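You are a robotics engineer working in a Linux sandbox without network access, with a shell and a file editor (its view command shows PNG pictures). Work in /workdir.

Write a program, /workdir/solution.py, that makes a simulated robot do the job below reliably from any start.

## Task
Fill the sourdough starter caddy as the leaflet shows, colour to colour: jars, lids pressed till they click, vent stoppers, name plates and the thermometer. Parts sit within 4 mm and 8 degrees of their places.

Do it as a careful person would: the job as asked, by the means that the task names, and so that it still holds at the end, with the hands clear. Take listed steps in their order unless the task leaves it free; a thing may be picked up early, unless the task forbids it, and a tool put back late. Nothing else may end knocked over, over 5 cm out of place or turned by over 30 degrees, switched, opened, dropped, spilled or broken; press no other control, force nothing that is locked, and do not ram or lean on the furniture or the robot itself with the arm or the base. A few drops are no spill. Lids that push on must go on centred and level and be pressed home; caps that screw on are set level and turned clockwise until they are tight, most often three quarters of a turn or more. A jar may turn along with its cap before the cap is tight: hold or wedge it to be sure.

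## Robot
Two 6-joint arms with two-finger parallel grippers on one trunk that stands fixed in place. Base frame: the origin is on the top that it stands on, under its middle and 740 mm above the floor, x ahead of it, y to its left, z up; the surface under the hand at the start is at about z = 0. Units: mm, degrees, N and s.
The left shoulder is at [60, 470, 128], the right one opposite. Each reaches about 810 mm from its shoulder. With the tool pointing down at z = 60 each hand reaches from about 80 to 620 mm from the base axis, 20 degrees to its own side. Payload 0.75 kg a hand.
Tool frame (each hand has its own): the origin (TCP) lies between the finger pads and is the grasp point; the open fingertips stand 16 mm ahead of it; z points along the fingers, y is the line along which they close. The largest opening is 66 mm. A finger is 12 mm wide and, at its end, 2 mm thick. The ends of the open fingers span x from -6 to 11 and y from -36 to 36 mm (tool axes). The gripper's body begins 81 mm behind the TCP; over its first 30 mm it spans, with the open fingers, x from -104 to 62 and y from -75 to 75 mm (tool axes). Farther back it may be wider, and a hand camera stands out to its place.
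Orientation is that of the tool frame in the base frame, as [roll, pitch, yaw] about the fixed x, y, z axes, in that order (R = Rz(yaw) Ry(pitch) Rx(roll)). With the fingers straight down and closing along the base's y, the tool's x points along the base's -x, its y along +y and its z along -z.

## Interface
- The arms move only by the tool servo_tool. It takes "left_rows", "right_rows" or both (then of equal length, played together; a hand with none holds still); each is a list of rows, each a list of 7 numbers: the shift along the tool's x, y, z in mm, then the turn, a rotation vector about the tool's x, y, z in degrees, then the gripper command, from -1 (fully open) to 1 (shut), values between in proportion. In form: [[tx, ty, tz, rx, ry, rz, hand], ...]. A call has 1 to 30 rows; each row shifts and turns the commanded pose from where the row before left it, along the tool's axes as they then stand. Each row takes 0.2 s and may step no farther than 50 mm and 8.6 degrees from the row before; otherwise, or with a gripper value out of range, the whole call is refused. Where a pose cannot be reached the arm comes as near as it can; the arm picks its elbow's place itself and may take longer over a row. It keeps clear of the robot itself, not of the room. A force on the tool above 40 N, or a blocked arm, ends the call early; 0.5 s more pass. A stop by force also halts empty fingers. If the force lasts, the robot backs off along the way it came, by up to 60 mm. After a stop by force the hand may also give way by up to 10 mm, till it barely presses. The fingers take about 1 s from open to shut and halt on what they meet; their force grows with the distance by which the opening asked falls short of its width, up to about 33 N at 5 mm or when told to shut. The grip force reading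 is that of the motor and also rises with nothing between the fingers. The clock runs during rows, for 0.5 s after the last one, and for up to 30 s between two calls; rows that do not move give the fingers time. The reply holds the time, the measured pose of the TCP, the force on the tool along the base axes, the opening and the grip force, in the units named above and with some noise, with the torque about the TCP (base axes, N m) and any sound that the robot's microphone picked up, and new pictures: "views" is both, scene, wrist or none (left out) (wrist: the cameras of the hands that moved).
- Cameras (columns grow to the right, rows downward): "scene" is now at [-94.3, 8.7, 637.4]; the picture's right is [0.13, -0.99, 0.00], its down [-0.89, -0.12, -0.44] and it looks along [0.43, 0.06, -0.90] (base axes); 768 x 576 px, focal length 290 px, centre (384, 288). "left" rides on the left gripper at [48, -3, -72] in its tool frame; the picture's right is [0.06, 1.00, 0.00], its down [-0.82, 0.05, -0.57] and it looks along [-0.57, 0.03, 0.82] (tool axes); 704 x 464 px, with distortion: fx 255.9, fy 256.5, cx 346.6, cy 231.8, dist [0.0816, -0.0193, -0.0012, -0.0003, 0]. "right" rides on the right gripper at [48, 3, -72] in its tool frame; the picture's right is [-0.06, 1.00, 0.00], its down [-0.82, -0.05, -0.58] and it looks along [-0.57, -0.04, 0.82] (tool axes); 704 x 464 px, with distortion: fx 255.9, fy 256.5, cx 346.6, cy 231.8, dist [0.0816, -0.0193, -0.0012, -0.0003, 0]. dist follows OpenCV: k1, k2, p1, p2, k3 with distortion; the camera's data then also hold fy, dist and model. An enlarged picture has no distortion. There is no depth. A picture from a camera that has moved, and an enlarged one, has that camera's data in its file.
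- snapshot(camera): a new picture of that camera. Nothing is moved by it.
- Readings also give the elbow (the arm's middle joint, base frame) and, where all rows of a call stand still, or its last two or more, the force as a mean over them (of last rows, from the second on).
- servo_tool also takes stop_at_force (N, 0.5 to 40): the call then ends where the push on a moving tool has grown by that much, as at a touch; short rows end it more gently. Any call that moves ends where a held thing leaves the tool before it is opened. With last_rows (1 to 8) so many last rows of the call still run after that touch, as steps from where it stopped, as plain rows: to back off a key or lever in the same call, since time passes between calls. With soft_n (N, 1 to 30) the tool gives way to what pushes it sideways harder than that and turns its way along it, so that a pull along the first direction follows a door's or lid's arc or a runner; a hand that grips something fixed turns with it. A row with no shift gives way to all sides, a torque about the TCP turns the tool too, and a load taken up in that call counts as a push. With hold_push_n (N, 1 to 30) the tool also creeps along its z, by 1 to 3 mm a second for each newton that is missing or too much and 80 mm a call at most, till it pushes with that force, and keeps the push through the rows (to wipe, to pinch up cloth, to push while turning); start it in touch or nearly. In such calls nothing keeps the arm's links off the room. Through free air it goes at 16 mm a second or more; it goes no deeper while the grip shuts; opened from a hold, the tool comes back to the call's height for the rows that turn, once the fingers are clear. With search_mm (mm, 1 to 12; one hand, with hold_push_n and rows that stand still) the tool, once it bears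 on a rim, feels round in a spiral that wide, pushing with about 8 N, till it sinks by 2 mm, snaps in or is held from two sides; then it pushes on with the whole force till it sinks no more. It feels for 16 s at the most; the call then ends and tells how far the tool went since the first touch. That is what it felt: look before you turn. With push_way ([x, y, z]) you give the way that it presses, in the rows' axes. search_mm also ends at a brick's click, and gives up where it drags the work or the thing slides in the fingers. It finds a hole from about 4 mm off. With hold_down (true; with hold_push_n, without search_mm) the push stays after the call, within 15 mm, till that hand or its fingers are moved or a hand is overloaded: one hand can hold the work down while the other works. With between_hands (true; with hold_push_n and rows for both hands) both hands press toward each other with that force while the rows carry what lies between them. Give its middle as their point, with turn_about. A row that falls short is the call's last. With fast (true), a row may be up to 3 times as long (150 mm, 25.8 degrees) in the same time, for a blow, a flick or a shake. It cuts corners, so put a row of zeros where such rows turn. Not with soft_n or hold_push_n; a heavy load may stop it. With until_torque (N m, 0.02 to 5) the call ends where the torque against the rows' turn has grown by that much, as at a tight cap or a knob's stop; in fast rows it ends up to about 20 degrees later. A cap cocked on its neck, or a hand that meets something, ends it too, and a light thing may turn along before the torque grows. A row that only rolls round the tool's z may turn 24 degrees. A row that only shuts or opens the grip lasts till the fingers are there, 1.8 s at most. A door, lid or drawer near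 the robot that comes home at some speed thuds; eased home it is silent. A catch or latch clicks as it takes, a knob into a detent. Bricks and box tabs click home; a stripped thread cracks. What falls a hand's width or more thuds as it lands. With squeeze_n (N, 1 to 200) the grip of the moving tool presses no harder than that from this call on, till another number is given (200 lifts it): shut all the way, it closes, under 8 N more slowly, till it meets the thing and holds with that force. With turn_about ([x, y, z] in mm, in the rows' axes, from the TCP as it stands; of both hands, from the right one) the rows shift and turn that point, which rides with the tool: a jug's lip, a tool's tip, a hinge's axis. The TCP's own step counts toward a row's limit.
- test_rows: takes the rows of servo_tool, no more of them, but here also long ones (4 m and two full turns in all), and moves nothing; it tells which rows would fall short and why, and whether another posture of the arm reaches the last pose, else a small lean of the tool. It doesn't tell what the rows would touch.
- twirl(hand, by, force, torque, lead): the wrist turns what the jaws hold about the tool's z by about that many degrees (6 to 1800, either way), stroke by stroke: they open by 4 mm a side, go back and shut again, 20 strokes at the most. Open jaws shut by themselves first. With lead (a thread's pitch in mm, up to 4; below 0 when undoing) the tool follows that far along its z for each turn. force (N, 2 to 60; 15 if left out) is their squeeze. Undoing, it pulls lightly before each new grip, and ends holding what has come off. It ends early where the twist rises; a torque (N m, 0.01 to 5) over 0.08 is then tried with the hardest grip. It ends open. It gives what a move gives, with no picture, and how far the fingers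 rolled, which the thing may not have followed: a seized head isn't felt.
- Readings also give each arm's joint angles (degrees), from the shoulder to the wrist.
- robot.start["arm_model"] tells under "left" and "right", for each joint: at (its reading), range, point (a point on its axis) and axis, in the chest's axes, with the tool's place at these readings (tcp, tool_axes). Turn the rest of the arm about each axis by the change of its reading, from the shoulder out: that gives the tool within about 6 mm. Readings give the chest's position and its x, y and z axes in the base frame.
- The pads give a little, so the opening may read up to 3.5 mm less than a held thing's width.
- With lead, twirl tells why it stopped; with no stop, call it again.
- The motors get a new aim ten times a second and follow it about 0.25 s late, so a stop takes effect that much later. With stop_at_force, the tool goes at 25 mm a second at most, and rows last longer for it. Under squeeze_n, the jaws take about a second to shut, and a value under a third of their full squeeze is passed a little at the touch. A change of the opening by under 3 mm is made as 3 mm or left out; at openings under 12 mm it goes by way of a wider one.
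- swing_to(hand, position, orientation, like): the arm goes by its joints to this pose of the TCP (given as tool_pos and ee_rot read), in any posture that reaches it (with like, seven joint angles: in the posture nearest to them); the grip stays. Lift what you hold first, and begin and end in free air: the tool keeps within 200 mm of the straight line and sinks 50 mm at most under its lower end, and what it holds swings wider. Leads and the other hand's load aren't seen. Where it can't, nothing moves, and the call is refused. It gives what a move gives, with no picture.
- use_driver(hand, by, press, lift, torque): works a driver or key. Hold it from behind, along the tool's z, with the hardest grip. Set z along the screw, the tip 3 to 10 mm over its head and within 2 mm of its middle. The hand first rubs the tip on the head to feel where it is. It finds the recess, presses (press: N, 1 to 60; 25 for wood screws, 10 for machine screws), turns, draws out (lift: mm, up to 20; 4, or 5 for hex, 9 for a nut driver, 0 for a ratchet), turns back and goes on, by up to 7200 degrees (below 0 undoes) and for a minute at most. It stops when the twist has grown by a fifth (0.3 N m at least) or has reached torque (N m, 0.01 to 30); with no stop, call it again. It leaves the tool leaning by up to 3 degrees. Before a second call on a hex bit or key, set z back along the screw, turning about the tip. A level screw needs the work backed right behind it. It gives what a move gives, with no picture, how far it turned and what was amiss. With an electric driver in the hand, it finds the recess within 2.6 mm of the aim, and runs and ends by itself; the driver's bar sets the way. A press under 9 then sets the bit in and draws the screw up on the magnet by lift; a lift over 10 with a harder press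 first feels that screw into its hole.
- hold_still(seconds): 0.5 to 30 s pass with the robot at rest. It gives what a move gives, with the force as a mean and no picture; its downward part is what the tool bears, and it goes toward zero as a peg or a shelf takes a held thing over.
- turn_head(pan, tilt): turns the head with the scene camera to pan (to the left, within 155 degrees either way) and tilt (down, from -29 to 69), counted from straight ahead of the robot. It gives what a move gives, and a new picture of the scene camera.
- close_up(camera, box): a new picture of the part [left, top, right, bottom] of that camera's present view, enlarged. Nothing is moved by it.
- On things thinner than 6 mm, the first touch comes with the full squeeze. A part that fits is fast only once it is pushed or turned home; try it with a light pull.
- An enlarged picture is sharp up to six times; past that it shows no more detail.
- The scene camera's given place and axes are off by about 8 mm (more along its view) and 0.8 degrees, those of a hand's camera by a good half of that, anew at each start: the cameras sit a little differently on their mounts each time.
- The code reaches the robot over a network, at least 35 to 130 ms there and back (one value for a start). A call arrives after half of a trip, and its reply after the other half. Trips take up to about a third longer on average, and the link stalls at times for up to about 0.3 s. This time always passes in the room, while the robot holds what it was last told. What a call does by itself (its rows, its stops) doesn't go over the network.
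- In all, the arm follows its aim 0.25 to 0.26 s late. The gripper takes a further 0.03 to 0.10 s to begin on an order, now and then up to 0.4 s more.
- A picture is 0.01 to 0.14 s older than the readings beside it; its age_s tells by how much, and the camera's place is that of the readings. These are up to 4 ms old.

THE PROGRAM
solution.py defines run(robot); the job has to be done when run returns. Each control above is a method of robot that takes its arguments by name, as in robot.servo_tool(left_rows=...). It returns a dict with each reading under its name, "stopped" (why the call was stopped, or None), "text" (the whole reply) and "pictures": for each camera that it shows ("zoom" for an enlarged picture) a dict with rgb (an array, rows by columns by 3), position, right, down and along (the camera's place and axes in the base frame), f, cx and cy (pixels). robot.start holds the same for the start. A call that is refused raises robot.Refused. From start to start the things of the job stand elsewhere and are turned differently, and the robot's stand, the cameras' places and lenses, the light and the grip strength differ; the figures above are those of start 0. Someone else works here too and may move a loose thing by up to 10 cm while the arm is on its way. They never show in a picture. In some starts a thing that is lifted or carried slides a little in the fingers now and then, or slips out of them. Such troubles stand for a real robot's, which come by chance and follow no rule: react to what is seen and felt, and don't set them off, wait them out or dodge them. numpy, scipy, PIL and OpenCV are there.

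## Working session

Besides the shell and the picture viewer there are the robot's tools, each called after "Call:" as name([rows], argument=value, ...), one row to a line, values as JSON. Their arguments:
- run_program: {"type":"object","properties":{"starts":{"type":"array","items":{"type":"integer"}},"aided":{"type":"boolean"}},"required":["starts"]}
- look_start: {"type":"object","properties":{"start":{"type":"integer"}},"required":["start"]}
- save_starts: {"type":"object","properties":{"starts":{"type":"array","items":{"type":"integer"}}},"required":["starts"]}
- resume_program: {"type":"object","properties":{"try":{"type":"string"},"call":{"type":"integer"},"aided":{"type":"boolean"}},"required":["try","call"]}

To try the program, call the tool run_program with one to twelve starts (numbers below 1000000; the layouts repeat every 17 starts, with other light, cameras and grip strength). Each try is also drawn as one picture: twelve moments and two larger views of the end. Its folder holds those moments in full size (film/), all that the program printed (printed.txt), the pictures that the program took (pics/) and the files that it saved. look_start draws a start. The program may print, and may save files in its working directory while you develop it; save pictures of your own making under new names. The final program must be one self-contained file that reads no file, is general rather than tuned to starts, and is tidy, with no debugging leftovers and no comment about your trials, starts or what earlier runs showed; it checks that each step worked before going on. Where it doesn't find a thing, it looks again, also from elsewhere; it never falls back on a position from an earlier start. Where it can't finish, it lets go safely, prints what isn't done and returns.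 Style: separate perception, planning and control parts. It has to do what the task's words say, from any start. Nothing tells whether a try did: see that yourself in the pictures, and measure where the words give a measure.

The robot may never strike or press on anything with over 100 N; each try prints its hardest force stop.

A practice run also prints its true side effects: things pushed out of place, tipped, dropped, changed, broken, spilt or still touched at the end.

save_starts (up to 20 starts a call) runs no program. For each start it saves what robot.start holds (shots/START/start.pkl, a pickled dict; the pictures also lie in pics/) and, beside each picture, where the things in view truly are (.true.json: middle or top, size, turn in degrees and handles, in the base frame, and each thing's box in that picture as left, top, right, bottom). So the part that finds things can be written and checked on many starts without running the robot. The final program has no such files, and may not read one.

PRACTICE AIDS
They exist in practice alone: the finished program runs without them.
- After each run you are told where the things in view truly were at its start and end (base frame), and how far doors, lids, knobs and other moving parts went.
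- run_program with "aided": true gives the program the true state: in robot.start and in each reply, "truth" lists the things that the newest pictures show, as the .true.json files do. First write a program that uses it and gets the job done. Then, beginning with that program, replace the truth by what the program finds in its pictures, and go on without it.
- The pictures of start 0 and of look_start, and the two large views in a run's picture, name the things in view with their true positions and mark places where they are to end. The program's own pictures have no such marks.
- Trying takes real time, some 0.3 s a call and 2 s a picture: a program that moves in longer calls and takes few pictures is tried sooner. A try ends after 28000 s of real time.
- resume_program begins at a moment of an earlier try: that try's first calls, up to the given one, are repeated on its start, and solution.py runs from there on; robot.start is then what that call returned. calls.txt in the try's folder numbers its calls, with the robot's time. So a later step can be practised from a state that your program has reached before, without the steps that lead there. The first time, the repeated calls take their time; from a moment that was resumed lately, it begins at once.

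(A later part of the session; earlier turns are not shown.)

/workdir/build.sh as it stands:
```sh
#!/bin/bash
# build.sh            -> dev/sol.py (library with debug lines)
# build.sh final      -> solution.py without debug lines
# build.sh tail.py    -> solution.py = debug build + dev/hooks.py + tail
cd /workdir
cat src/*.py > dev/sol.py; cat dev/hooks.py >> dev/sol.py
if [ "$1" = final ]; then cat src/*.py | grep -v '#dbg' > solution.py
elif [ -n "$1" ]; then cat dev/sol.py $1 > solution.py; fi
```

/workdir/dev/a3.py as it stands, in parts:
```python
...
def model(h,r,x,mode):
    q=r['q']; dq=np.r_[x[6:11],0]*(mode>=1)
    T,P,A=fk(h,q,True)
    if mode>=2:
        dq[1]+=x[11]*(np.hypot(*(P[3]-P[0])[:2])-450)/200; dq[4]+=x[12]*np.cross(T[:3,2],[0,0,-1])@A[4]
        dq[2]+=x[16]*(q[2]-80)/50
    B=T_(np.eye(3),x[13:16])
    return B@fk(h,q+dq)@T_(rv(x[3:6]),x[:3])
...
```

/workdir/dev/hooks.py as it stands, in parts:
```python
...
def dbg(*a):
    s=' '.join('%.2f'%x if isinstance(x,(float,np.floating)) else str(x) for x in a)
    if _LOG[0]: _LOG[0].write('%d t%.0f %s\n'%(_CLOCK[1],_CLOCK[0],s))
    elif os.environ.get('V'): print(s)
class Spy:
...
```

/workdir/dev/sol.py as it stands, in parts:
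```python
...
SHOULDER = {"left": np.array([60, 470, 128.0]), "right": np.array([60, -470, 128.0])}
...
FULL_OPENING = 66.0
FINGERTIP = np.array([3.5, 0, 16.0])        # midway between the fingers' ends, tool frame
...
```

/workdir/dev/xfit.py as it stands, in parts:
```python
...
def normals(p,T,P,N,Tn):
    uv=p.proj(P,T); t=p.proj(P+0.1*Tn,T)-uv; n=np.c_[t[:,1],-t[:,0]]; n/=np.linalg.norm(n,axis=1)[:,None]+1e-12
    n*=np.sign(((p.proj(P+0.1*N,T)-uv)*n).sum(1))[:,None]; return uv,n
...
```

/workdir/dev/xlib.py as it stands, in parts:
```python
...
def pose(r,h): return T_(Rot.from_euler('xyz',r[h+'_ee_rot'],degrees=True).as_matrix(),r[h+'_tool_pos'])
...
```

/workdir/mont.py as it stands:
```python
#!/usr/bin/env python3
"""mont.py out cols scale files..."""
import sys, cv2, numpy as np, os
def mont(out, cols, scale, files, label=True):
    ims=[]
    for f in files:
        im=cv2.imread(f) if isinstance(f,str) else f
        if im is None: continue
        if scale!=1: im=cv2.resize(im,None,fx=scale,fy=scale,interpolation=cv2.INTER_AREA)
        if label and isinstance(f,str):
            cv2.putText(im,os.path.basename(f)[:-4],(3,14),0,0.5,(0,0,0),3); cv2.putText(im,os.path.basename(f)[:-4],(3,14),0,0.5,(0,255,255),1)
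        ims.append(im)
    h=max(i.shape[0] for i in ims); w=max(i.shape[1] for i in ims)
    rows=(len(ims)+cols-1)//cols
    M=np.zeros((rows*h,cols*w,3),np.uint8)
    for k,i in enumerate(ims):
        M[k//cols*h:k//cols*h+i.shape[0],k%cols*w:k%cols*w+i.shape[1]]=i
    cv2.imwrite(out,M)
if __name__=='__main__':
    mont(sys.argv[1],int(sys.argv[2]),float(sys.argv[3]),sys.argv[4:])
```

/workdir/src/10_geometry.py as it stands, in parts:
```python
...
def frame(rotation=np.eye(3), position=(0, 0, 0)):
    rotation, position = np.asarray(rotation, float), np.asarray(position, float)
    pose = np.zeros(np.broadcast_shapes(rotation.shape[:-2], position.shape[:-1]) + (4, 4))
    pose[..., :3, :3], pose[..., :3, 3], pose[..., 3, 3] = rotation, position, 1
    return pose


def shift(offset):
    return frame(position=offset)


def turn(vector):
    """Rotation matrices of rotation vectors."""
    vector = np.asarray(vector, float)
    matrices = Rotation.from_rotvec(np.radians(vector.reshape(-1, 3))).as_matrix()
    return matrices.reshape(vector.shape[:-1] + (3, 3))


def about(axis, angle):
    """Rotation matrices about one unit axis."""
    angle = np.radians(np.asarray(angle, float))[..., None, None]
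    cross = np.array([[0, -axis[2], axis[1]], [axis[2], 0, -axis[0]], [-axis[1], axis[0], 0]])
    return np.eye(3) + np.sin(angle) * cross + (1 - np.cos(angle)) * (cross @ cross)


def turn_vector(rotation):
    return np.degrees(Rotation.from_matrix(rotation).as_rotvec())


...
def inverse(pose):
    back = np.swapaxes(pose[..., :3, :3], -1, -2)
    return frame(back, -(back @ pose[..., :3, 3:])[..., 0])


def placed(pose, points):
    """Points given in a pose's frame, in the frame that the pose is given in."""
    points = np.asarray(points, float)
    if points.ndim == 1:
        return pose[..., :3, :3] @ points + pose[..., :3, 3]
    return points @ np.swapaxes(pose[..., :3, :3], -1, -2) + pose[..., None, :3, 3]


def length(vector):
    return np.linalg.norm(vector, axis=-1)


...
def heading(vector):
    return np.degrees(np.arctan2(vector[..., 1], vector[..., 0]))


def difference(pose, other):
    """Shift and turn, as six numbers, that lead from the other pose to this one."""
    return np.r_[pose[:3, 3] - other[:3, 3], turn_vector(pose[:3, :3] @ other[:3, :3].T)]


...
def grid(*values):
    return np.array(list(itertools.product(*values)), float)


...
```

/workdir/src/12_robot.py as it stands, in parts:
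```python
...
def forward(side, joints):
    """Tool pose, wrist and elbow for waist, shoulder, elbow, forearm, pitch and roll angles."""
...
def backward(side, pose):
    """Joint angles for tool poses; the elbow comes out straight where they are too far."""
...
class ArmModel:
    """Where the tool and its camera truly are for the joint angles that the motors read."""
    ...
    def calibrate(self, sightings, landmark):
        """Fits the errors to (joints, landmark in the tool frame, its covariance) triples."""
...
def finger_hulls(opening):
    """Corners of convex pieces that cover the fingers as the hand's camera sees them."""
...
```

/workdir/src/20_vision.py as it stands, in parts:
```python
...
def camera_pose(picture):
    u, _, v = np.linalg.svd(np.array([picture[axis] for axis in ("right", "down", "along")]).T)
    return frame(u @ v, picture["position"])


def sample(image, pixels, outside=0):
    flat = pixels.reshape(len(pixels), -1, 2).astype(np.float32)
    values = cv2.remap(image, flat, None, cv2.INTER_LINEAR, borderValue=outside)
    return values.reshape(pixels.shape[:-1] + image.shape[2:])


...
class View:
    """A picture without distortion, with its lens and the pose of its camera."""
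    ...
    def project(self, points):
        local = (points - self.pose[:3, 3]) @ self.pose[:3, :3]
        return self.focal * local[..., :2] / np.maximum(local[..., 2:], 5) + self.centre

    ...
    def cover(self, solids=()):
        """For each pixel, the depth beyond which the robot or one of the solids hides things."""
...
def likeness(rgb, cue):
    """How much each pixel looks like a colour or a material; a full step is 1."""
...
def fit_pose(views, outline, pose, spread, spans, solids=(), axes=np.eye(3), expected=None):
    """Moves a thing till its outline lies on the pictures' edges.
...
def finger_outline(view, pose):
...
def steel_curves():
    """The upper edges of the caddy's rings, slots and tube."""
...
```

```bash
cd /workdir/src && cat > 60_control.py <<'E'
# ======================================================================================
# Control: the link to the robot, and one arm
# ======================================================================================

class Link:
    """Passes calls to the robot and keeps its newest readings."""

    def __init__(self, robot):
        self.robot = robot
        self.readings = robot.start

    def call(self, name, **arguments):
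        reply = getattr(self.robot, name)(**arguments)
        if "left_tool_pos" in reply:
            self.readings = reply
        return reply

    def close_up(self, camera, box):
        return self.call("close_up", camera=camera, box=[int(edge) for edge in box])["pictures"]["zoom"]


class Arm:
    """Moves one arm through joint angles, allowing for the play that friction gives them."""

    PLAY = np.array([0.14, 0.9, 0.45, 0.16, 0.26, 0.22])

    def __init__(self, link, side):
        self.link, self.side = link, side
        self.model = ArmModel(side, inverse(self.read_pose) @ camera_pose(link.readings["pictures"][side]))
        self.aim = self.joints              # the joint angles that the motors were last sent to
        self.bias = np.zeros(6)             # aim less angle, in the middle of the play
        self.lean = np.zeros(6)             # the way in which each joint was last driven
        self.grip = -1.0
        self.gain = np.ones(3, np.float32)  # evens out the camera's colour cast

    def reading(self, name):
        return self.link.readings[f"{self.side}_{name}"]

    @property
    def read_pose(self):
        rotation = Rotation.from_euler("xyz", self.reading("ee_rot"), degrees=True)
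        return frame(rotation.as_matrix(), self.reading("tool_pos"))

    @property
    def joints(self):
        return backward(self.side, self.read_pose)

    @property
    def tool(self):
        return self.model.tool(self.joints)

    def send(self, aims, **options):
        """Plays one row for each aim and gives the robot's reply."""
        poses = forward(self.side, np.vstack([self.aim, aims]))[0]
        steps = inverse(poses[:-1]) @ poses[1:]
        rows = np.c_[steps[:, :3, 3], turn_vector(steps[:, :3, :3]), np.full(len(steps), self.grip)]
        self.aim = aims[-1]
        return self.link.call("servo_tool", **{f"{self.side}_rows": rows.tolist()}, **options)

    def follow(self, waypoints, pace=25.0, free=True, **options):
        """Drives through joint waypoints at so many mm a row."""
        path = np.vstack([self.joints, waypoints])
        path = np.vstack([path[:1]] + [np.linspace(a, b, 13)[1:] for a, b in zip(path, path[1:])])
        poses = forward(self.side, path)[0]
        steps = inverse(poses[:-1]) @ poses[1:]
        effort = np.maximum(length(steps[:, :3, 3]) / pace, length(turn_vector(steps[:, :3, :3])) / 6)
        effort = np.r_[0, np.cumsum(effort + 1e-6)]
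        rows = np.linspace(0, effort[-1], int(effort[-1]) + 2)[1:]
        aims, reached = [], path[0]
        for goal in np.array([np.interp(rows, effort, angles) for angles in path.T]).T:
            moves = np.abs(goal - reached) > 0.1 * self.PLAY.clip(0, 0.3)
            self.lean = np.where(moves, np.sign(goal - reached), self.lean)
            reached = np.where(moves, goal, reached)
            aims.append(reached + self.bias + self.lean * self.PLAY)
        for first in range(0, len(aims), 30):
            reply = self.send(aims[first:first + 30], **options)
        if free:
            self.bias = self.aim - self.joints - self.lean * self.PLAY
        return reply

    def move(self, pose, **options):
        return self.follow([self.model.joints(pose)], **options)

    def set_grip(self, opening, **options):
        self.grip = float(np.clip(1 - 2 * opening / FULL_OPENING, -1, 1))
        return self.send([self.aim], **options)

    def look(self, box=(112, 20, 592, 336)):
        """A view from the hand's camera."""
        picture = self.link.close_up(self.side, box)
        joints = backward(self.side, camera_pose(picture) @ inverse(self.model.nominal_camera))
        tool, opening = self.model.tool(joints), min(self.reading("width"), FULL_OPENING)
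        return View(picture["rgb"] * self.gain, picture["f"], np.array([picture["cx"], picture["cy"]]) - 0.5,
                    tool @ self.model.camera, [placed(tool, hull) for hull in finger_hulls(opening)],
                    joints, opening)


E
cat > 30_find.py <<'E'
# ======================================================================================
# Perception: finding things
# ======================================================================================

def find_camera_mount(views, nominal):
    """The camera's pose in the tool frame, from views that are posed in the tool frame."""
    offsets = grid(range(-12, 13), range(-11, 12), range(-16, 17, 2))
    score = 0
    for view in views:
        edges, = finger_outline(view, np.eye(4))
        dark = cv2.GaussianBlur(likeness(view.rgb, "finger"), (0, 0), 2)
        pixels = view.project(edges.points[::2] + offsets[:, None])
        inside, outside = (sample(dark, pixels + way * edges.normals[::2], np.nan) for way in (3, -3))
        score = score + np.nansum(inside - outside, 1)
    fit = fit_pose(views, finger_outline, shift(offsets[score.argmax()]), [6] * 3 + [0.3] * 3, (6, 4, 2, 2))
    dbg('fingers', fit.support, difference(fit.pose, np.eye(4)))  #dbg
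    return inverse(fit.pose) @ nominal if fit.support > 0.5 else None


def steel_on_wood(view, scale):
    """Bright lines next to wood, for a picture with about so many pixels to the mm."""
    steel = likeness(view.rgb, "steel")
    ridges = cv2.GaussianBlur(steel, (0, 0), 2 * scale) - cv2.GaussianBlur(steel, (0, 0), 6 * scale)
    wood = cv2.GaussianBlur(likeness(view.rgb, "wood"), (0, 0), 6 * scale)
    return np.clip(ridges, -0.5, 0.5) * np.minimum(3 * wood, 1) * (view.cover() > 5e3)


def find_caddy_roughly_known(view, caddy, pivot):
    """The caddy in a view whose own pose may be off by some degrees about the pivot."""
    evidence = steel_on_wood(view, view.focal / length(caddy[:3, 3] - view.pose[:3, 3]))
    points = placed(caddy, np.concatenate(steel_curves())[::3, 0])
    angles = np.arange(-8.75, 9, 1.25)
    swings = shift(pivot) @ frame(turn(grid(angles, angles, angles))) @ shift(-pivot)
    fits = []
    for rise in (-8, 0, 8):
        score = sample(evidence, view.project(placed(swings, points + rise * Z))).sum(1)
        fits += [fit_pose([view], caddy_outline, swing @ shift(rise * Z) @ caddy, [30] * 3 + [5] * 3, (9, 6, 4, 3, 2))
                 for swing in swings[np.argsort(-score)[:2]]]
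    return max(fits, key=lambda fit: fit.count)


E
cat > ../dev/t1.py <<'E'
def down(p,yaw=0,beta=0,roll=0):
    return frame(about(Z,yaw)@about(Y,-beta)@about(X,roll)@np.diag([-1.,1,-1]),p)
def tru(robot,name,near=None):
    c=[t for t in robot.truth if name in t['name']]
    if near is not None: c.sort(key=lambda t:length(np.array(t['centre'])-near))
    return c[0] if c else None
def showtruth(robot,name,near=None):
    robot.snapshot(camera='scene'); t=tru(robot,name,near)
    dbg('   TRUTH',name,t and (t['centre'],t['yaw'],t['tilt'])); return t
def extra(r): return {k:v for k,v in r.items() if not k.startswith(('left_','right_','chest','head','clock','text','pictures','truth')) and v}
def rep(a,tag,r=None):
    dbg(tag,a.tool[:3,3],'lag',(a.aim-a.joints).round(2).tolist(),'F',a.reading('contact_force'),'w',a.reading('width'),extra(r) if r else '')
def settle(a,pose,point=FINGERTIP,tol=.4,n=8):
    o=[]
    for i in range(n):
        m=placed(a.tool,point)-placed(pose,point); o.append(str(m))
        if length(m[:2])<tol and abs(m[2])<2*tol: break
        a.move(pose)
    dbg('  settle',' '.join(o),difference(a.tool,pose)[3:])
def calib(a,C):
    s=1 if a.side=='left' else -1; c=C[:3,3]; to=heading(c-SHOULDER[a.side])
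    vs=[]
    a.move(down([300,s*330,200],to))
    for w in (30,66):
        a.set_grip(w); v=a.look(); v.pose=a.model.nominal_camera; v.blinds=[]; vs.append(v)
    a.model.camera=find_camera_mount(vs,a.model.nominal_camera); S=[]
    for yaw,beta,roll,d,off in ((0,0,0,170,0),(60,-20,0,150,-40),(100,-30,0,160,-60),(30,20,0,200,0),(0,-30,0,130,-90),(-40,15,0,190,0),(-100,-30,0,160,-60),(-60,-15,0,140,-40)):
        T=down([0,0,0],to+yaw,beta,roll); cam=T@a.model.camera
        T[:3,3]=c+[0,0,35]+off*about(Z,to)[:,0]-cam[:3,3]-cam[:3,2]*(d+50); T[2,3]=max(T[2,3],140)
        while a.model.joints(T)[2]<45: T[:3,3]-=5*about(Z,to)[:,0]
        r=a.move(T); v=a.look()
        f=find_caddy_roughly_known(v,C,a.tool[:3,3]); tool=a.model.tool(v.joints)
        if f.support>.5 and f.count>80:
            S.append((v.joints,inverse(tool)@f.pose,f.covariance)); e=a.model.calibrate(S,C)
        dbg('cal',v.joints.round(0),f.support,f.count,difference(f.pose,C),extra(r))
    dbg('errors',a.model.errors,e)
def pick(a,p,yaw,beta=0,w=66,sq=200):
    T=down([0,0,0],yaw,beta); T[:3,3]=p-placed(T,FINGERTIP)
    a.move(shift([0,0,150-T[2,3]])@T); a.set_grip(w); a.move(shift(45*Z)@T); settle(a,shift(45*Z)@T,tol=1)
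    a.follow([a.model.joints(shift(k*Z)@T) for k in (30,15,0)],pace=8); settle(a,T,tol=.7,n=3)
    r=a.set_grip(0,squeeze_n=sq); rep(a,'gripped',r); G=a.tool
    r=a.follow([a.model.joints(shift(k*Z)@T) for k in (20,50,150-T[2,3])],pace=15); rep(a,'lifted',r)
    return G
def lower(a,T,depths):
    for d in depths:
        r=a.move(shift(d*Z)@T,pace=3,free=False); rep(a,' to %d'%d,r)
def run(robot):
    robot=Spy(robot); link=Link(robot); L,R=Arm(link,'left'),Arm(link,'right')
    t=tru(robot,'caddy'); C=frame(about(Z,t['yaw']),[*t['centre'][:2],0]); park={L:down([300,430,320]),R:down([300,-430,320])}
    for a in (L,R): a.move(park[a])
    for a in (R,L): calib(a,C); a.move(park[a])
    pickle.dump([(a.model.errors,a.model.camera,a.model.nominal_camera,a.aim,a.bias,a.lean) for a in (L,R)],open('cal.pkl','wb'))
    showtruth(robot,'caddy')
E
cd .. && ./build.sh dev/t1.py
```

```text
(no output)
```

Call:
run_program(starts=[15], aided=true)

```text
start 15: the program ran to its end; ended at 79 s after 47 calls; force stops 0; side effects: none; picture: runs/009_start15/film.png
truly, at the start (base frame, mm): starter caddy middle [263.0, -7.0, 32.0], turned -83.0 degrees; rye starter jar middle [338.0, 453.0, 49.0], turned 25.0 degrees; vent stopper middle [494.0, -347.0, 13.0], turned 155.0 degrees; rye name plate middle [240.0, 271.0, 28.0], turned -87.0 degrees; wheat starter jar middle [104.0, 308.0, 39.0], turned 66.0 degrees; vent stopper middle [392.0, -42.0, 13.0], turned -41.0 degrees; wheat name plate middle [289.0, 374.0, 28.0], turned -87.0 degrees; spelt starter jar middle [499.0, 390.0, 49.0], turned 136.0 degrees; vent stopper middle [386.0, -485.0, 13.0], turned 79.0 degrees; spelt name plate middle [234.0, 370.0, 28.0], turned -87.0 degrees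; barley starter jar middle [111.0, 170.0, 39.0], turned -21.0 degrees; vent stopper middle [467.0, -278.0, 13.0], turned 49.0 degrees; barley name plate middle [295.0, 274.0, 28.0], turned -87.0 degrees; dial thermometer middle [281.0, -299.0, 20.0], turned 5.0 degrees; red jar lid middle [313.0, -550.0, 9.0], turned -74.0 degrees; yellow jar lid middle [163.0, -295.0, 19.0], turned -63.0 degrees
truly, at the end (base frame, mm): starter caddy middle [263.0, -7.0, 32.0], turned -83.0 degrees; rye starter jar middle [338.0, 453.0, 49.0], turned 25.0 degrees; vent stopper middle [494.0, -347.0, 13.0], turned 155.0 degrees; rye name plate middle [240.0, 271.0, 28.0], turned -87.0 degrees; wheat starter jar middle [104.0, 308.0, 39.0], turned 66.0 degrees; vent stopper middle [392.0, -42.0, 13.0], turned -41.0 degrees; wheat name plate middle [289.0, 374.0, 28.0], turned -87.0 degrees; spelt starter jar middle [499.0, 390.0, 49.0], turned 136.0 degrees; vent stopper middle [386.0, -485.0, 13.0], turned 79.0 degrees; spelt name plate middle [234.0, 370.0, 28.0], turned -87.0 degrees; barley starter jar middle [111.0, 170.0, 39.0], turned -21.0 degrees; vent stopper middle [467.0, -278.0, 13.0], turned 49.0 degrees; barley name plate middle [295.0, 274.0, 28.0], turned -87.0 degrees; dial thermometer middle [281.0, -299.0, 20.0], turned 5.0 degrees; red jar lid middle [313.0, -550.0, 9.0], turned -74.0 degrees; yellow jar lid middle [163.0, -295.0, 19.0], turned -63.0 degrees
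```

```bash
cd /workdir; cat runs/009*/log.txt
```

```text
7 t13 fingers 0.98 [ 9.4  2.3 -7.8 -0.3  0.3 -0.4]
9 t16 cal [68. 13. 89. -0. 79.  2.] 0.85 373.30 [ 5.3 -1.4 -0.1 -1.  -2.4  1.2] {"right joints allow a turn about the tool's z of": [170.0, -170.0]}
11 t19 cal [ 71.  25.  73. -19.  94. -56.] 0.95 305.00 [-0.1 -0.6  0.  -0.1  0.  -0.3] {"right joints allow a turn about the tool's z of": [230.0, -110.0]}
13 t22 cal [ 78.  16.  86. -33.  80. -83.] 0.94 281.00 [-0.5 -1.4 -2.1 -0.7  1.2 -0.2] {"right joints allow a turn about the tool's z of": [250.0, -90.0]}
15 t26 cal [ 50.  -3. 113.  16.  57. -55.] 0.79 368.00 [ 0.5  0.5  1.2 -0.3 -0.1  0.2] {"right joints allow a turn about the tool's z of": [230.0, -120.0]}
17 t29 cal [ 68.  31.  67.  -2. 112.   0.] 0.96 168.00 [ 1.4 -0.2  0.1  0.4 -0.7 -0.2] {"right joints allow a turn about the tool's z of": [170.0, -170.0]}
19 t32 cal [ 86.  10.  96. -17.  68.  64.] 0.78 255.00 [-0.4 -0.1 -1.   0.5  0.   0.2] {"right joints allow a turn about the tool's z of": [110.0, -240.0]}
21 t36 cal [56. 18. 82. 28. 82. 84.] 0.90 354.00 [ 0.3  0.6  0.5  0.3 -0.3 -0.1] {"right joints allow a turn about the tool's z of": [90.0, -260.0]}
23 t38 cal [66. 25. 73. 11. 90. 59.] 0.90 207.10 [ 0.2  0.1  0.3 -0.2 -0.6 -0. ] {"right joints allow a turn about the tool's z of": [110.0, -230.0]}
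23 t38 errors [-0.3  0.1  0.1  1.8 -0.6  1.9 -2.5  1.2  0.5  0.7 -1.  -0.3  0.3  0.6] [0.4 0.5 0.9 0.4 0.8 0.5 0.3 0.3]
29 t49 fingers 0.98 [ 5.1 -5.8 -7.5  0.1  0.5  0.4]
31 t52 cal [-69.  15.  84.   1.  80.  -2.] 0.91 354.00 [  2.3 -10.2   5.6  -3.6   0.    7.6] {"left joints allow a turn about the tool's z of": [170.0, -170.0]}
33 t55 cal [-65.  30.  64. -18.  94. -65.] 0.91 243.00 [-1.5 -3.1  1.2 -1.4  1.1  0.1] {"left joints allow a turn about the tool's z of": [240.0, -110.0]}
35 t58 cal [-57.  20.  80. -33.  78. -92.] 0.91 316.00 [ 0.2  1.2  0.7  0.6 -0.4  0.1] {"left joints allow a turn about the tool's z of": [260.0, -80.0]}
37 t62 cal [-87.   2. 106.  17.  57. -66.] 0.84 373.40 [ 2.4  1.1 -0.6  0.3 -1.   0. ] {"left joints allow a turn about the tool's z of": [240.0, -110.0]}
39 t65 cal [-68.  32.  64.  -4. 110.  -8.] 0.92 189.00 [ 0.7  0.4 -0.4 -0.1 -0.3 -0.2] {"left joints allow a turn about the tool's z of": [180.0, -160.0]}
41 t68 cal [-51.   6. 101. -15.  61.  53.] 0.85 379.90 [ 0.4 -0.5  1.2  0.6 -0.4  0. ] {"left joints allow a turn about the tool's z of": [120.0, -230.0]}
43 t72 cal [-78.  17.  84.  28.  79.  76.] 0.95 275.00 [ 0.3  0.3 -0.7 -0.  -0.1  0.2] {"left joints allow a turn about the tool's z of": [90.0, -250.0]}
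45 t74 cal [-68.  23.  76.  10.  86.  50.] 0.96 277.00 [ 0.1  0.1 -0.3  0.2 -0.6  0.2] {"left joints allow a turn about the tool's z of": [120.0, -220.0]}
45 t74 errors [-1.7  0.6 -0.6  2.   3.2 16.2  2.2 -0.5 -0.5 -0.8 -0.8  0.3  0.1  5.6] [0.2 0.9 0.8 0.5 0.5 1.  0.6 0.2]
47 t79    TRUTH caddy ([263.0, -7.0, 32.0], -83.0, 0)
```

```bash
cd /workdir; sed '/^def run/,$d' dev/t1.py | sed "s/'pictures','truth'))/'pictures','truth','left joints','right joints'))/" > dev/tlib.py; cp dev/tlib.py dev/t2.py; cat >> dev/t2.py <<'E'
def hover(robot,a,name,G,p0,goal,up,yaw,beta=0):
    local=placed(inverse(G),p0); T=down([0,0,0],yaw,beta); T[:3,3]=goal-placed(T,local)
    a.move(shift((up+50)*Z)@T); a.move(shift(up*Z)@T,pace=10); settle(a,shift(up*Z)@T,local)
    t=showtruth(robot,name,goal); dbg('   model says',placed(a.tool,local)); v=a.look()
    f=fit_pose([v],caddy_outline,C0[0],[10]*3+[1]*3,(6,4,2,2)); dbg('   caddy',f.support,f.count,difference(f.pose,C0[0]))
    return T,local
C0=[]
def run(robot):
    robot=Spy(robot); robot.start['pictures']={h:robot.snapshot(camera=h)['pictures'][h] for h in ('left','right')}
    link=Link(robot); L,R=Arm(link,'left'),Arm(link,'right')
    for a,s in zip((L,R),pickle.load(open('/workdir/runs/009_start15/cal.pkl','rb'))): a.model.errors,a.model.camera,a.model.nominal_camera,a.aim,a.bias,a.lean=s
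    t=showtruth(robot,'caddy'); C=frame(about(Z,t['yaw']),[*t['centre'][:2],0]); park={L:down([300,430,320]),R:down([300,-430,320])}; C0.append(C)
    # jar
    p=np.array([104,308,39.]); G=pick(L,p+8*Z,-75); showtruth(robot,'wheat starter')
    T,_=hover(robot,L,'wheat starter',G,p,placed(C,[-40,8,61]),22,-83)
    lower(L,T,(18,14,10,6,2,-2,-6)); showtruth(robot,'wheat starter'); L.set_grip(66); L.move(shift(90*Z)@T,pace=10); t=showtruth(robot,'wheat starter'); L.look(); L.move(park[L]); J=np.array(t['centre'])
    J[:2]=placed(C,[-40,8,0])[:2]
    # lid
    p=np.array([163,-295,19.]); G=pick(R,p-7*Z,60); showtruth(robot,'yellow jar lid')
    T,_=hover(robot,R,'yellow jar lid',G,p,J+38*Z,15,90)
    lower(R,T,(12,9,6,3,0,-3,-6)); showtruth(robot,'yellow jar lid'); 
    r=R.send([R.aim]*10,hold_push_n=25); rep(R,'push',r); showtruth(robot,'yellow jar lid')
    r=R.send([R.aim]*2); rep(R,'after',r)
    r=R.set_grip(66); rep(R,'open',r); r=R.move(shift(60*Z)@T,pace=10); rep(R,'up',r); t=showtruth(robot,'yellow jar lid'); R.look()
    R.aim=R.joints+R.lean*R.PLAY; R.bias*=0
    # stopper
    p=np.array([467,-278,13.]); G=pick(R,p-3*Z,25,w=34); showtruth(robot,'stopper',R.tool[:3,3])
    goal=np.r_[J[:2],t['centre'][2]+12]; T,_=hover(robot,R,'stopper',G,p,goal,14,90)
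    lower(R,T,(11,8,5,2,-1,-4)); showtruth(robot,'stopper',goal)
    r=R.send([R.aim]*10,hold_push_n=25); rep(R,'push',r); showtruth(robot,'stopper',goal)
    r=R.set_grip(34); rep(R,'open',r); r=R.move(shift(60*Z)@T,pace=10); rep(R,'up',r); showtruth(robot,'stopper',goal); R.look()
    R.aim=R.joints+R.lean*R.PLAY; R.bias*=0; R.move(park[R])
    # plate
    p=np.array([289,374,28.]); G=pick(L,p+2*Z,3,sq=15); showtruth(robot,'wheat name')
    T,_=hover(robot,L,'wheat name',G,p,placed(C,[-40,-50,40]),15,7)
    lower(L,T,(12,9,6,3,0,-3)); showtruth(robot,'wheat name'); L.set_grip(62); L.move(shift(110*Z)@T,pace=10); showtruth(robot,'wheat name'); L.look()
    showtruth(robot,'caddy')
E
./build.sh dev/t2.py
```

```text
(no output)
```

Call:
resume_program(try="009_start15", call=46, aided=true)

```text
start 15: the program ran to its end; ended at 232 s after 140 calls; force stops 0; side effects: none; picture: runs/010_start15/film.png
truly, at the start (base frame, mm): starter caddy middle [263.0, -7.0, 32.0], turned -83.0 degrees; rye starter jar middle [338.0, 453.0, 49.0], turned 25.0 degrees; vent stopper middle [494.0, -347.0, 13.0], turned 155.0 degrees; rye name plate middle [240.0, 271.0, 28.0], turned -87.0 degrees; wheat starter jar middle [104.0, 308.0, 39.0], turned 66.0 degrees; vent stopper middle [392.0, -42.0, 13.0], turned -41.0 degrees; wheat name plate middle [289.0, 374.0, 28.0], turned -87.0 degrees; spelt starter jar middle [499.0, 390.0, 49.0], turned 136.0 degrees; vent stopper middle [386.0, -485.0, 13.0], turned 79.0 degrees; spelt name plate middle [234.0, 370.0, 28.0], turned -87.0 degrees; barley starter jar middle [111.0, 170.0, 39.0], turned -21.0 degrees; vent stopper middle [467.0, -278.0, 13.0], turned 49.0 degrees; barley name plate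 middle [295.0, 274.0, 28.0], turned -87.0 degrees; dial thermometer middle [281.0, -299.0, 20.0], turned 5.0 degrees; red jar lid middle [313.0, -550.0, 9.0], turned -74.0 degrees; yellow jar lid middle [163.0, -295.0, 19.0], turned -63.0 degrees
truly, at the end (base frame, mm): starter caddy middle [263.0, -7.0, 32.0], turned -83.0 degrees; rye starter jar middle [338.0, 454.0, 49.0], turned 24.0 degrees; vent stopper middle [494.0, -347.0, 13.0], turned 155.0 degrees; rye name plate middle [239.0, 272.0, 28.0], turned -87.0 degrees; wheat starter jar middle [266.0, 28.0, 67.0], turned 58.0 degrees; vent stopper middle [392.0, -42.0, 13.0], turned -41.0 degrees; wheat name plate middle [218.0, 28.0, 34.0], turned -82.0 degrees; spelt starter jar middle [499.0, 390.0, 49.0], turned 136.0 degrees; vent stopper middle [386.0, -485.0, 13.0], turned 79.0 degrees; spelt name plate middle [233.0, 372.0, 28.0], turned -87.0 degrees; barley starter jar middle [111.0, 170.0, 39.0], turned -21.0 degrees; vent stopper middle [266.0, 17.0, 114.0], turned 111.0 degrees; barley name plate middle [294.0, 275.0, 28.0], turned -87.0 degrees; dial thermometer middle [281.0, -299.0, 20.0], turned 5.0 degrees; red jar lid middle [313.0, -550.0, 9.0], turned -74.0 degrees; yellow jar lid middle [266.0, 20.0, 103.0], turned -34.0 degrees
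```

```bash
cd /workdir; cat runs/010*/log.txt
```

```text
3 t0    TRUTH caddy ([263.0, -7.0, 32.0], -83.0, 0)
6 t84   settle [-0.6 -0.5 -0.4] [ 0.3  0.1 -0.1]
10 t89   settle [ 2.7  1.5 -1.6] [-0.5  2.3 -0.7] [ 0.5 -1.9  0.4] [-0.9  0.  -0.3]
11 t90 gripped [103.8 304.4  64. ] lag [0.1, -0.09, -0.01, -0.68, 0.44, 0.47] F [1.0, -4.6, 0.6] w 50.70 {}
12 t92 lifted [101.9 305.1 148.6] lag [0.99, -0.37, -1.03, -0.81, 0.94, 1.32] F [-0.2, -2.1, -8.5] w 50.70 {}
13 t92    TRUTH wheat starter ([96.0, 308.0, 124.0], 67.0, 1)
23 t104   settle [ 2.2 -3.3 -0.2] [-1.4  0.5 -6.6] [-1.7  2.3 -0.7] [ 0.8 -2.8  3.7] [-0.3  2.1 -0.1] [1.4 0.2 1.5] [-0.3 -0.6  1.2] [-0.5  0.3  0.4] [-0.1  0.  -0.1]
24 t104    TRUTH wheat starter ([265.0, 34.0, 83.0], 60.0, 1)
24 t104    model says [266.2  33.   81.3]
25 t104    caddy 0.61 166.00 [-0.5  0.   0.3  0.3 -0.5 -0. ]
26 t104  to 18 [265.   30.  103.3] lag [-0.06, 0.64, -0.19, -0.13, 0.25, -0.08] F [1.7, -3.5, 2.4] w 50.70 {}
27 t106  to 14 [265.   29.5  99.9] lag [0.24, 0.5, 0.15, -0.46, -0.06, 0.37] F [-1.8, 2.4, 1.4] w 50.70 {}
28 t106  to 10 [265.3  29.1  96.7] lag [0.21, 0.57, 0.17, -0.42, 0.04, 0.31] F [-1.0, 0.0, 1.2] w 50.70 {}
29 t107  to 6 [265.6  28.1  92.9] lag [0.25, 0.46, 0.4, -0.51, 0.04, 0.46] F [0.6, -1.8, 1.0] w 50.70 {}
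30 t108  to 2 [265.7  28.4  90.2] lag [0.23, 0.57, 0.47, -0.5, -0.14, 0.41] F [0.5, -1.7, 2.0] w 50.70 {}
31 t110  to -2 [265.7  27.8  86.5] lag [0.22, 0.41, 0.8, -0.41, -0.42, 0.36] F [0.8, -1.0, 5.9] w 50.70 {}
32 t111  to -6 [265.5  28.2  86.4] lag [0.24, 0.97, 0.6, -0.42, -0.4, 0.27] F [2.9, -6.2, 14.8] w 50.70 {}
33 t111    TRUTH wheat starter ([265.0, 33.0, 63.0], 60.0, 1)
36 t114    TRUTH wheat starter ([266.0, 33.0, 63.0], 60.0, 0)
42 t125   settle [-0.5 -1.5 -3. ] [-0.8 -0.6 -0.1] [-0.  -0.3 -0.3]
43 t126   settle [ 0.2 -0.1  0.9] [ 0.1 -0.1 -0.1]
44 t128 gripped [ 164.8 -292.5   27.9] lag [-0.45, 1.04, 0.12, 0.53, 0.03, -1.0] F [-0.3, -0.5, 11.8] w 53.00 {}
45 t130 lifted [ 164.7 -290.8  149.3] lag [-0.14, -0.81, -0.68, 0.24, 0.63, -0.21] F [0.6, 1.4, -6.5] w 53.00 {}
46 t130    TRUTH yellow jar lid ([162.0, -293.0, 141.0], -62.0, 0)
56 t143   settle [-0.3 -0.5 -7.4] [-0.3  0.3 -0.7] [ 0.4 -0.5 -0.5] [0.7 0.1 1.3] [-0.5  0.2  0.4] [ 0.6 -0.3  1.6] [-0.3  0.9  3.1] [ 1.  -1.1  1.9] [-0.1 -0.1  0.2]
57 t143    TRUTH yellow jar lid ([265.0, 35.0, 115.0], -33.0, 0)
57 t143    model says [265.1  34.  114.6]
58 t143    caddy 0.33 73.00 [-0.8  0.1  1.4 -0.8 -0.6  0.3]
59 t144  to 12 [265.4  37.1 121.9] lag [-0.36, -1.92, 1.04, 0.73, -0.75, -0.39] F [-2.5, -3.7, -3.6] w 53.00 {}
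60 t145  to 9 [266.3  37.3 118. ] lag [-0.3, -1.93, 0.89, 0.46, -0.46, -0.1] F [6.1, 17.4, 3.1] w 53.00 {}
61 t145  to 6 [266.4  36.9 117.2] lag [-0.27, -1.48, 0.47, 0.44, -0.19, -0.53] F [5.8, 18.4, 6.4] w 53.00 {}
62 t146  to 3 [266.6  37.1 116.1] lag [0.03, 0.24, 0.99, 0.44, -0.61, -0.22] F [3.4, 9.7, 15.6] w 53.00 {}
63 t148  to 0 [266.6  37.2 116. ] lag [0.04, 0.31, 1.42, 0.4, -1.02, 0.12] F [3.6, 6.7, 15.9] w 53.00 {}
64 t149  to -3 [266.3  36.9 110. ] lag [0.01, 0.42, 0.64, 0.4, -0.36, -0.04] F [-0.3, -0.2, 6.3] w 53.00 {}
65 t150  to -6 [266.6  38.2 109.4] lag [0.01, 0.48, 0.98, 0.33, -0.34, -0.19] F [3.7, 10.1, 13.5] w 53.00 {}
66 t150    TRUTH yellow jar lid ([266.0, 36.0, 102.0], -33.0, 6)
67 t153 push [266.3  38.  107. ] lag [0.03, 2.21, -2.65, 0.21, 3.14, -0.08] F [-1.9, -2.8, 28.4] w 53.00 {'heard': 'snap'}
68 t153    TRUTH yellow jar lid ([266.0, 36.0, 101.0], -33.0, 1)
69 t154 after [266.3  38.1 107. ] lag [0.04, 2.27, -2.76, 0.18, 3.28, -0.17] F [-2.0, -2.6, 29.3] w 53.00 {}
70 t155 open [267.   36.3  79.8] lag [0.05, -0.2, -3.43, 0.52, 4.07, -0.2] F [2.4, 3.9, 3.7] w 66.00 {}
71 t158 up [267.3  35.6 134.6] lag [0.11, 1.78, -10.27, 0.54, 7.45, -0.12] F [-4.3, -11.0, -5.9] w 66.00 {}
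72 t158    TRUTH yellow jar lid ([266.0, 34.0, 100.0], -33.0, 0)
78 t166   settle [-2.1  3.4  3.3] [-1.1 -0.5 -1.1] [-0.2 -0.5 -1.3] [-0.3  0.3 -0.3]
82 t170   settle [0.7 1.4 0.8] [0.5 1.3 0.4] [0.4 1.3 0.5] [-0.2  0.1  0.2]
83 t171 gripped [ 469.7 -275.3   26.4] lag [-0.11, 1.5, -0.21, -2.46, 0.22, 1.11] F [-6.2, -2.2, 2.8] w 16.50 {}
84 t173 lifted [ 469.4 -283.   142.3] lag [0.66, -0.42, -1.48, -2.03, 0.71, 1.26] F [-0.9, 0.2, -5.9] w 16.50 {}
85 t173    TRUTH stopper ([466.0, -285.0, 129.0], 49.0, 1)
95 t186   settle [ 3.2  3.7 -4.8] [ 0.1  1.1 -2.7] [ 0.4 -1.2  1.1] [ 0.6 -0.1  2.5] [-1.   0.4 -2.3] [ 0.  -0.9  5. ] [ 0.4  0.7 -1.5] [ 0.  -0.5  2.3] [0.1 0.2 0.4]
96 t186    TRUTH stopper ([264.0, 37.0, 126.0], 115.0, 1)
96 t186    model says [265.7  34.6 126.3]
97 t186    caddy 0.42 69.00 [-1.5  0.  -0.4 -0.2 -0.1 -0.1]
98 t187  to 11 [267.1  36.5 131. ] lag [2.66, 0.28, -0.97, -0.31, 0.59, -0.82] F [7.8, 18.0, 3.3] w 16.50 {}
99 t188  to 8 [265.5  37.  131.2] lag [2.78, 0.21, -1.13, 0.01, 0.42, -1.17] F [0.9, -0.3, -3.3] w 16.50 {}
100 t189  to 5 [265.2  37.8 127.5] lag [2.5, 0.2, -0.34, -0.16, 0.19, -1.28] F [5.9, 14.6, 3.0] w 16.50 {}
101 t190  to 2 [264.9  37.8 126. ] lag [2.48, 0.19, -0.04, -0.16, -0.11, -1.31] F [6.9, 16.6, 4.4] w 16.50 {}
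102 t190  to -1 [265.1  37.6 124.7] lag [2.52, 0.31, 0.07, -0.2, -0.24, -1.28] F [7.4, 17.0, 6.8] w 16.50 {}
103 t191  to -4 [265.1  37.3 124.6] lag [2.53, 0.63, 0.04, -0.19, -0.31, -1.29] F [8.1, 16.1, 7.1] w 16.50 {}
104 t191    TRUTH stopper ([265.0, 36.0, 112.0], 114.0, 1)
105 t194 push [265.6  38.  125.3] lag [2.55, 4.37, -6.68, -0.18, 6.35, -1.34] F [1.5, 2.6, 31.1] w 16.50 {}
106 t194    TRUTH stopper ([266.0, 38.0, 113.0], 114.0, 3)
107 t195 open [271.5  37.5 125.5] lag [3.05, 4.29, -6.51, 0.06, 6.7, -1.17] F [2.9, -0.6, 26.3] w 33.10 {}
108 t197 up [263.7  36.2 144.7] lag [2.76, 8.95, -21.82, -0.33, 14.46, -1.51] F [-6.4, -18.1, -6.4] w 33.50 {}
109 t197    TRUTH stopper ([265.0, 33.0, 111.0], 107.0, 0)
118 t210   settle [-0.7 -1.8  0.7] [-0.9 -1.5 -1.3] [-1.6  1.7 -1.3] [ 1.5 -0.4  0.3] [-0.5  0.2  1.5] [-0.1 -0.4 -0.2]
121 t213   settle [-0.3 -0.3 -2.4] [-0.9 -1.1  1.1] [ 0.5  0.2 -0.7] [-0.   0.2 -0.1]
122 t215 gripped [293.4 373.3  44.2] lag [0.14, 0.71, 0.37, 1.38, 0.1, -0.44] F [0.0, -2.2, 4.3] w 51.40 {}
123 t217 lifted [290.9 375.9 148.2] lag [-0.31, -0.3, -1.29, 0.71, 0.78, -0.33] F [0.3, -1.0, -6.3] w 51.40 {}
124 t217    TRUTH wheat name ([286.0, 378.0, 132.0], -87.0, 4)
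126 t223   settle [-0.1 -0.3 -0.3] [-0.4 -0.   0.1]
127 t223    TRUTH wheat name ([217.0, 26.0, 64.0], -82.0, 74)
127 t223    model says [208.4  26.3  54.7]
128 t223    caddy 0.54 91.70 [ 0.3  0.  -1.  -0.1  0.2 -0. ]
129 t224  to 12 [213.3  27.3  68.9] lag [0.28, 0.76, -0.15, -0.29, -0.3, 0.64] F [-3.3, 10.3, -1.7] w 51.00 {}
130 t225  to 9 [214.3  26.3  66.5] lag [-0.03, 0.84, 0.76, -0.47, -0.5, 0.23] F [1.3, -1.3, 3.9] w 51.00 {}
131 t226  to 6 [213.9  26.   62.1] lag [-0.03, 0.76, 0.59, -0.66, -0.16, 0.16] F [0.5, -2.2, 3.1] w 51.00 {}
132 t227  to 3 [213.5  26.7  58.4] lag [0.01, 0.68, 0.6, -0.36, -0.38, 0.19] F [-0.1, -1.1, 4.1] w 51.00 {}
133 t227  to 0 [213.6  26.3  55.4] lag [0.0, 0.6, 0.73, -0.35, -0.43, 0.16] F [-0.3, -2.4, 3.4] w 51.00 {}
134 t228  to -3 [213.6  26.8  52.7] lag [-0.01, 0.71, 0.61, -0.35, -0.42, 0.23] F [1.0, -2.4, 2.9] w 51.00 {}
135 t228    TRUTH wheat name ([218.0, 27.0, 47.0], -82.0, 74)
138 t232    TRUTH wheat name ([218.0, 28.0, 34.0], -82.0, 65)
140 t232    TRUTH caddy ([263.0, -7.0, 32.0], -83.0, 0)
```

```bash
cd /workdir; python3 mont.py v/f.png 3 0.7 $(ls runs/010*/pics/*zoom.png | tail -8) $(ls runs/010*/film/*end*|head -1); ls runs/010*/film | tail -3
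```

```text
09_194s.png
10_223s.png
11_232s.pngls: cannot access 'runs/010*/film/*end*': No such file or directory
```

View /workdir/v/f.png

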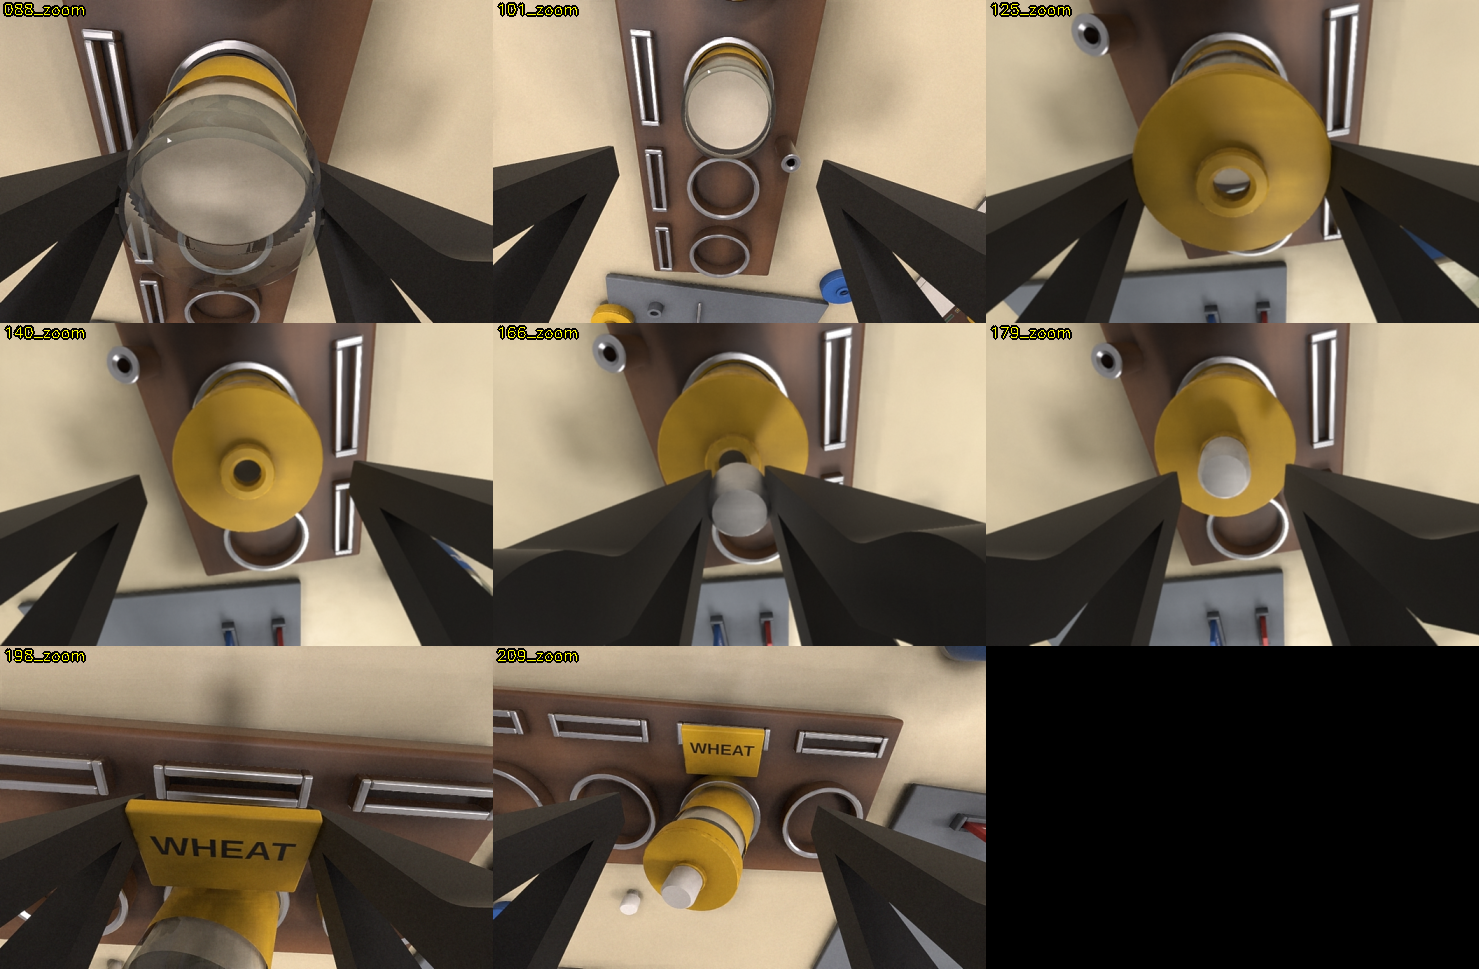

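```bash
cd /workdir/dev && cat > a5.py <<'E'
from sol import *
np.set_printoptions(precision=2,formatter={'float':lambda x:'%5.2f'%x})
L=pickle.load(open('../runs/008_start49/log.pkl','rb')); h='left'
idx=[i for i,l in enumerate(L) if l[0]=='hold_still']
def rp(r): return frame(Rotation.from_euler('xyz',r[h+'_ee_rot'],degrees=True).as_matrix(),r[h+'_tool_pos'])
def rq(r): return np.array(r[h+'_joint angles'])[[0,1,3,4,5,6]]*([-1,1,1,-1,1,-1] if h=='left' else 1)
q0=backward(h,L[idx[0]-41][3][h])
for l in L[idx[0]-41:idx[0]-12]+L[idx[0]-1:idx[0]+3]:
    print(backward(h,l[3][h])[:5]-q0[:5],backward(h,rp(l[2]))[:5]-q0[:5],(rq(l[2])-q0)[:5])
E
python3 a5.py
```

```text
[ 0.00  0.00  0.00  0.00  0.00] [ 0.07 -1.30  1.22 -0.01 -0.42] [ 0.07 -1.24  1.09 -0.00 -0.35]
[ 0.12  0.25 -0.20  0.12  0.13] [ 0.04 -0.85  0.60 -0.01 -0.26] [ 0.07 -0.84  0.59 -0.00 -0.15]
[ 0.25  0.50 -0.40  0.25  0.25] [ 0.21 -0.75  0.54 -0.01 -0.19] [ 0.27 -0.74  0.49 -0.00 -0.15]
[ 0.38  0.75 -0.60  0.37  0.38] [ 0.28 -0.29  0.18  0.20  0.00] [ 0.27 -0.24  0.09  0.20  0.15]
[ 0.50  1.00 -0.80  0.50  0.50] [ 0.39 -0.15  0.06  0.20  0.08] [ 0.37 -0.14 -0.01  0.20  0.15]
[ 0.62  1.25 -1.00  0.62  0.63] [ 0.59  0.01  0.01  0.21  0.07] [ 0.67  0.06 -0.11  0.20  0.15]
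[ 0.75  1.50 -1.20  0.75  0.75] [ 0.72  0.47 -0.48  0.42  0.39] [ 0.67  0.46 -0.51  0.40  0.45]
[ 0.87  1.75 -1.40  0.87  0.88] [ 0.78  0.63 -0.63  0.42  0.49] [ 0.77  0.56 -0.61  0.40  0.45]
[ 1.00  2.00 -1.60  1.00  1.00] [ 0.80  0.99 -0.90  0.65  0.78] [ 0.77  0.96 -0.91  0.70  0.75]
[ 0.87  1.75 -1.40  0.87  0.88] [ 0.81  1.01 -0.95  0.65  0.80] [ 0.77  1.06 -0.91  0.70  0.75]
[ 0.75  1.50 -1.20  0.75  0.75] [ 0.81  0.98 -0.89  0.63  0.28] [ 0.77  1.06 -0.91  0.70  0.35]
[ 0.62  1.25 -1.00  0.62  0.63] [ 0.81  0.98 -0.88  0.63  0.36] [ 0.77  1.06 -0.91  0.70  0.45]
[ 0.50  1.00 -0.80  0.50  0.50] [ 0.70  1.04 -0.95  0.43  0.49] [ 0.67  1.06 -0.91  0.50  0.45]
[ 0.38  0.75 -0.60  0.37  0.38] [ 0.67  0.97 -0.79  0.43  0.39] [ 0.67  1.06 -0.81  0.50  0.45]
[ 0.25  0.50 -0.40  0.25  0.25] [ 0.46  1.00 -0.47  0.32  0.06] [ 0.47  0.96 -0.51  0.30  0.15]
[ 0.12  0.25 -0.20  0.12  0.13] [ 0.23  0.98 -0.42  0.32  0.04] [ 0.27  0.96 -0.51  0.30  0.15]
[ 0.00  0.00 -0.00  0.00  0.00] [ 0.09  1.00 -0.45  0.32  0.14] [ 0.17  0.96 -0.41  0.30  0.15]
[-0.13 -0.25  0.20 -0.12 -0.13] [ 0.11  0.63  0.07 -0.19 -0.09] [ 0.07  0.66 -0.01 -0.20 -0.05]
[-0.25 -0.50  0.40 -0.25 -0.25] [-0.07  0.62  0.13 -0.19 -0.15] [-0.13  0.66  0.09 -0.20 -0.05]
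[-0.38 -0.75  0.60 -0.37 -0.38] [-0.14  0.17  0.45 -0.30 -0.41] [-0.13  0.16  0.49 -0.30 -0.35]
[-0.50 -1.00  0.80 -0.50 -0.50] [-0.33  0.10  0.50 -0.30 -0.39] [-0.43  0.06  0.49 -0.30 -0.35]
[-0.62 -1.25  1.00 -0.62 -0.63] [-0.60 -0.24  0.76 -0.31 -0.71] [-0.63 -0.24  0.69 -0.30 -0.65]
[-0.75 -1.50  1.20 -0.75 -0.75] [-0.69 -0.54  0.94 -0.72 -0.78] [-0.73 -0.54  0.89 -0.70 -0.65]
[-0.88 -1.75  1.40 -0.87 -0.88] [-0.69 -0.83  1.27 -0.72 -0.92] [-0.73 -0.84  1.29 -0.70 -0.95]
[-1.00 -2.00  1.60 -1.00 -1.00] [-0.85 -1.16  1.55 -0.72 -1.17] [-0.83 -1.14  1.59 -0.80 -1.15]
[-0.88 -1.75  1.40 -0.87 -0.88] [-0.85 -1.19  1.58 -0.72 -1.18] [-0.83 -1.14  1.59 -0.80 -1.15]
[-0.75 -1.50  1.20 -0.75 -0.75] [-0.86 -1.24  1.64 -0.72 -1.29] [-0.83 -1.24  1.59 -0.80 -1.25]
[-0.62 -1.25  1.00 -0.62 -0.63] [-0.86 -1.24  1.60 -0.72 -0.95] [-0.83 -1.24  1.59 -0.80 -0.95]
[-0.50 -1.00  0.80 -0.50 -0.50] [-0.69 -1.27  1.61 -0.72 -0.93] [-0.63 -1.24  1.59 -0.80 -0.95]
[ 1.00  2.00 -1.60  1.00  1.00] [ 0.71  0.80 -0.83  0.94  0.60] [ 0.67  0.86 -0.81  0.90  0.55]
[ 1.00  2.00 -1.60  1.00  1.00] [ 0.73  0.80 -0.88  0.93  0.54] [ 0.77  0.86 -0.91  0.90  0.65]
[ 1.00  2.00 -1.60  1.00  1.00] [ 0.74  0.88 -0.98  0.93  0.56] [ 0.77  0.86 -1.01  0.90  0.65]
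[ 1.00  2.00 -1.60  1.00  1.00] [ 0.75  0.92 -1.06  0.93  0.60] [ 0.77  0.86 -1.01  0.90  0.65]
```

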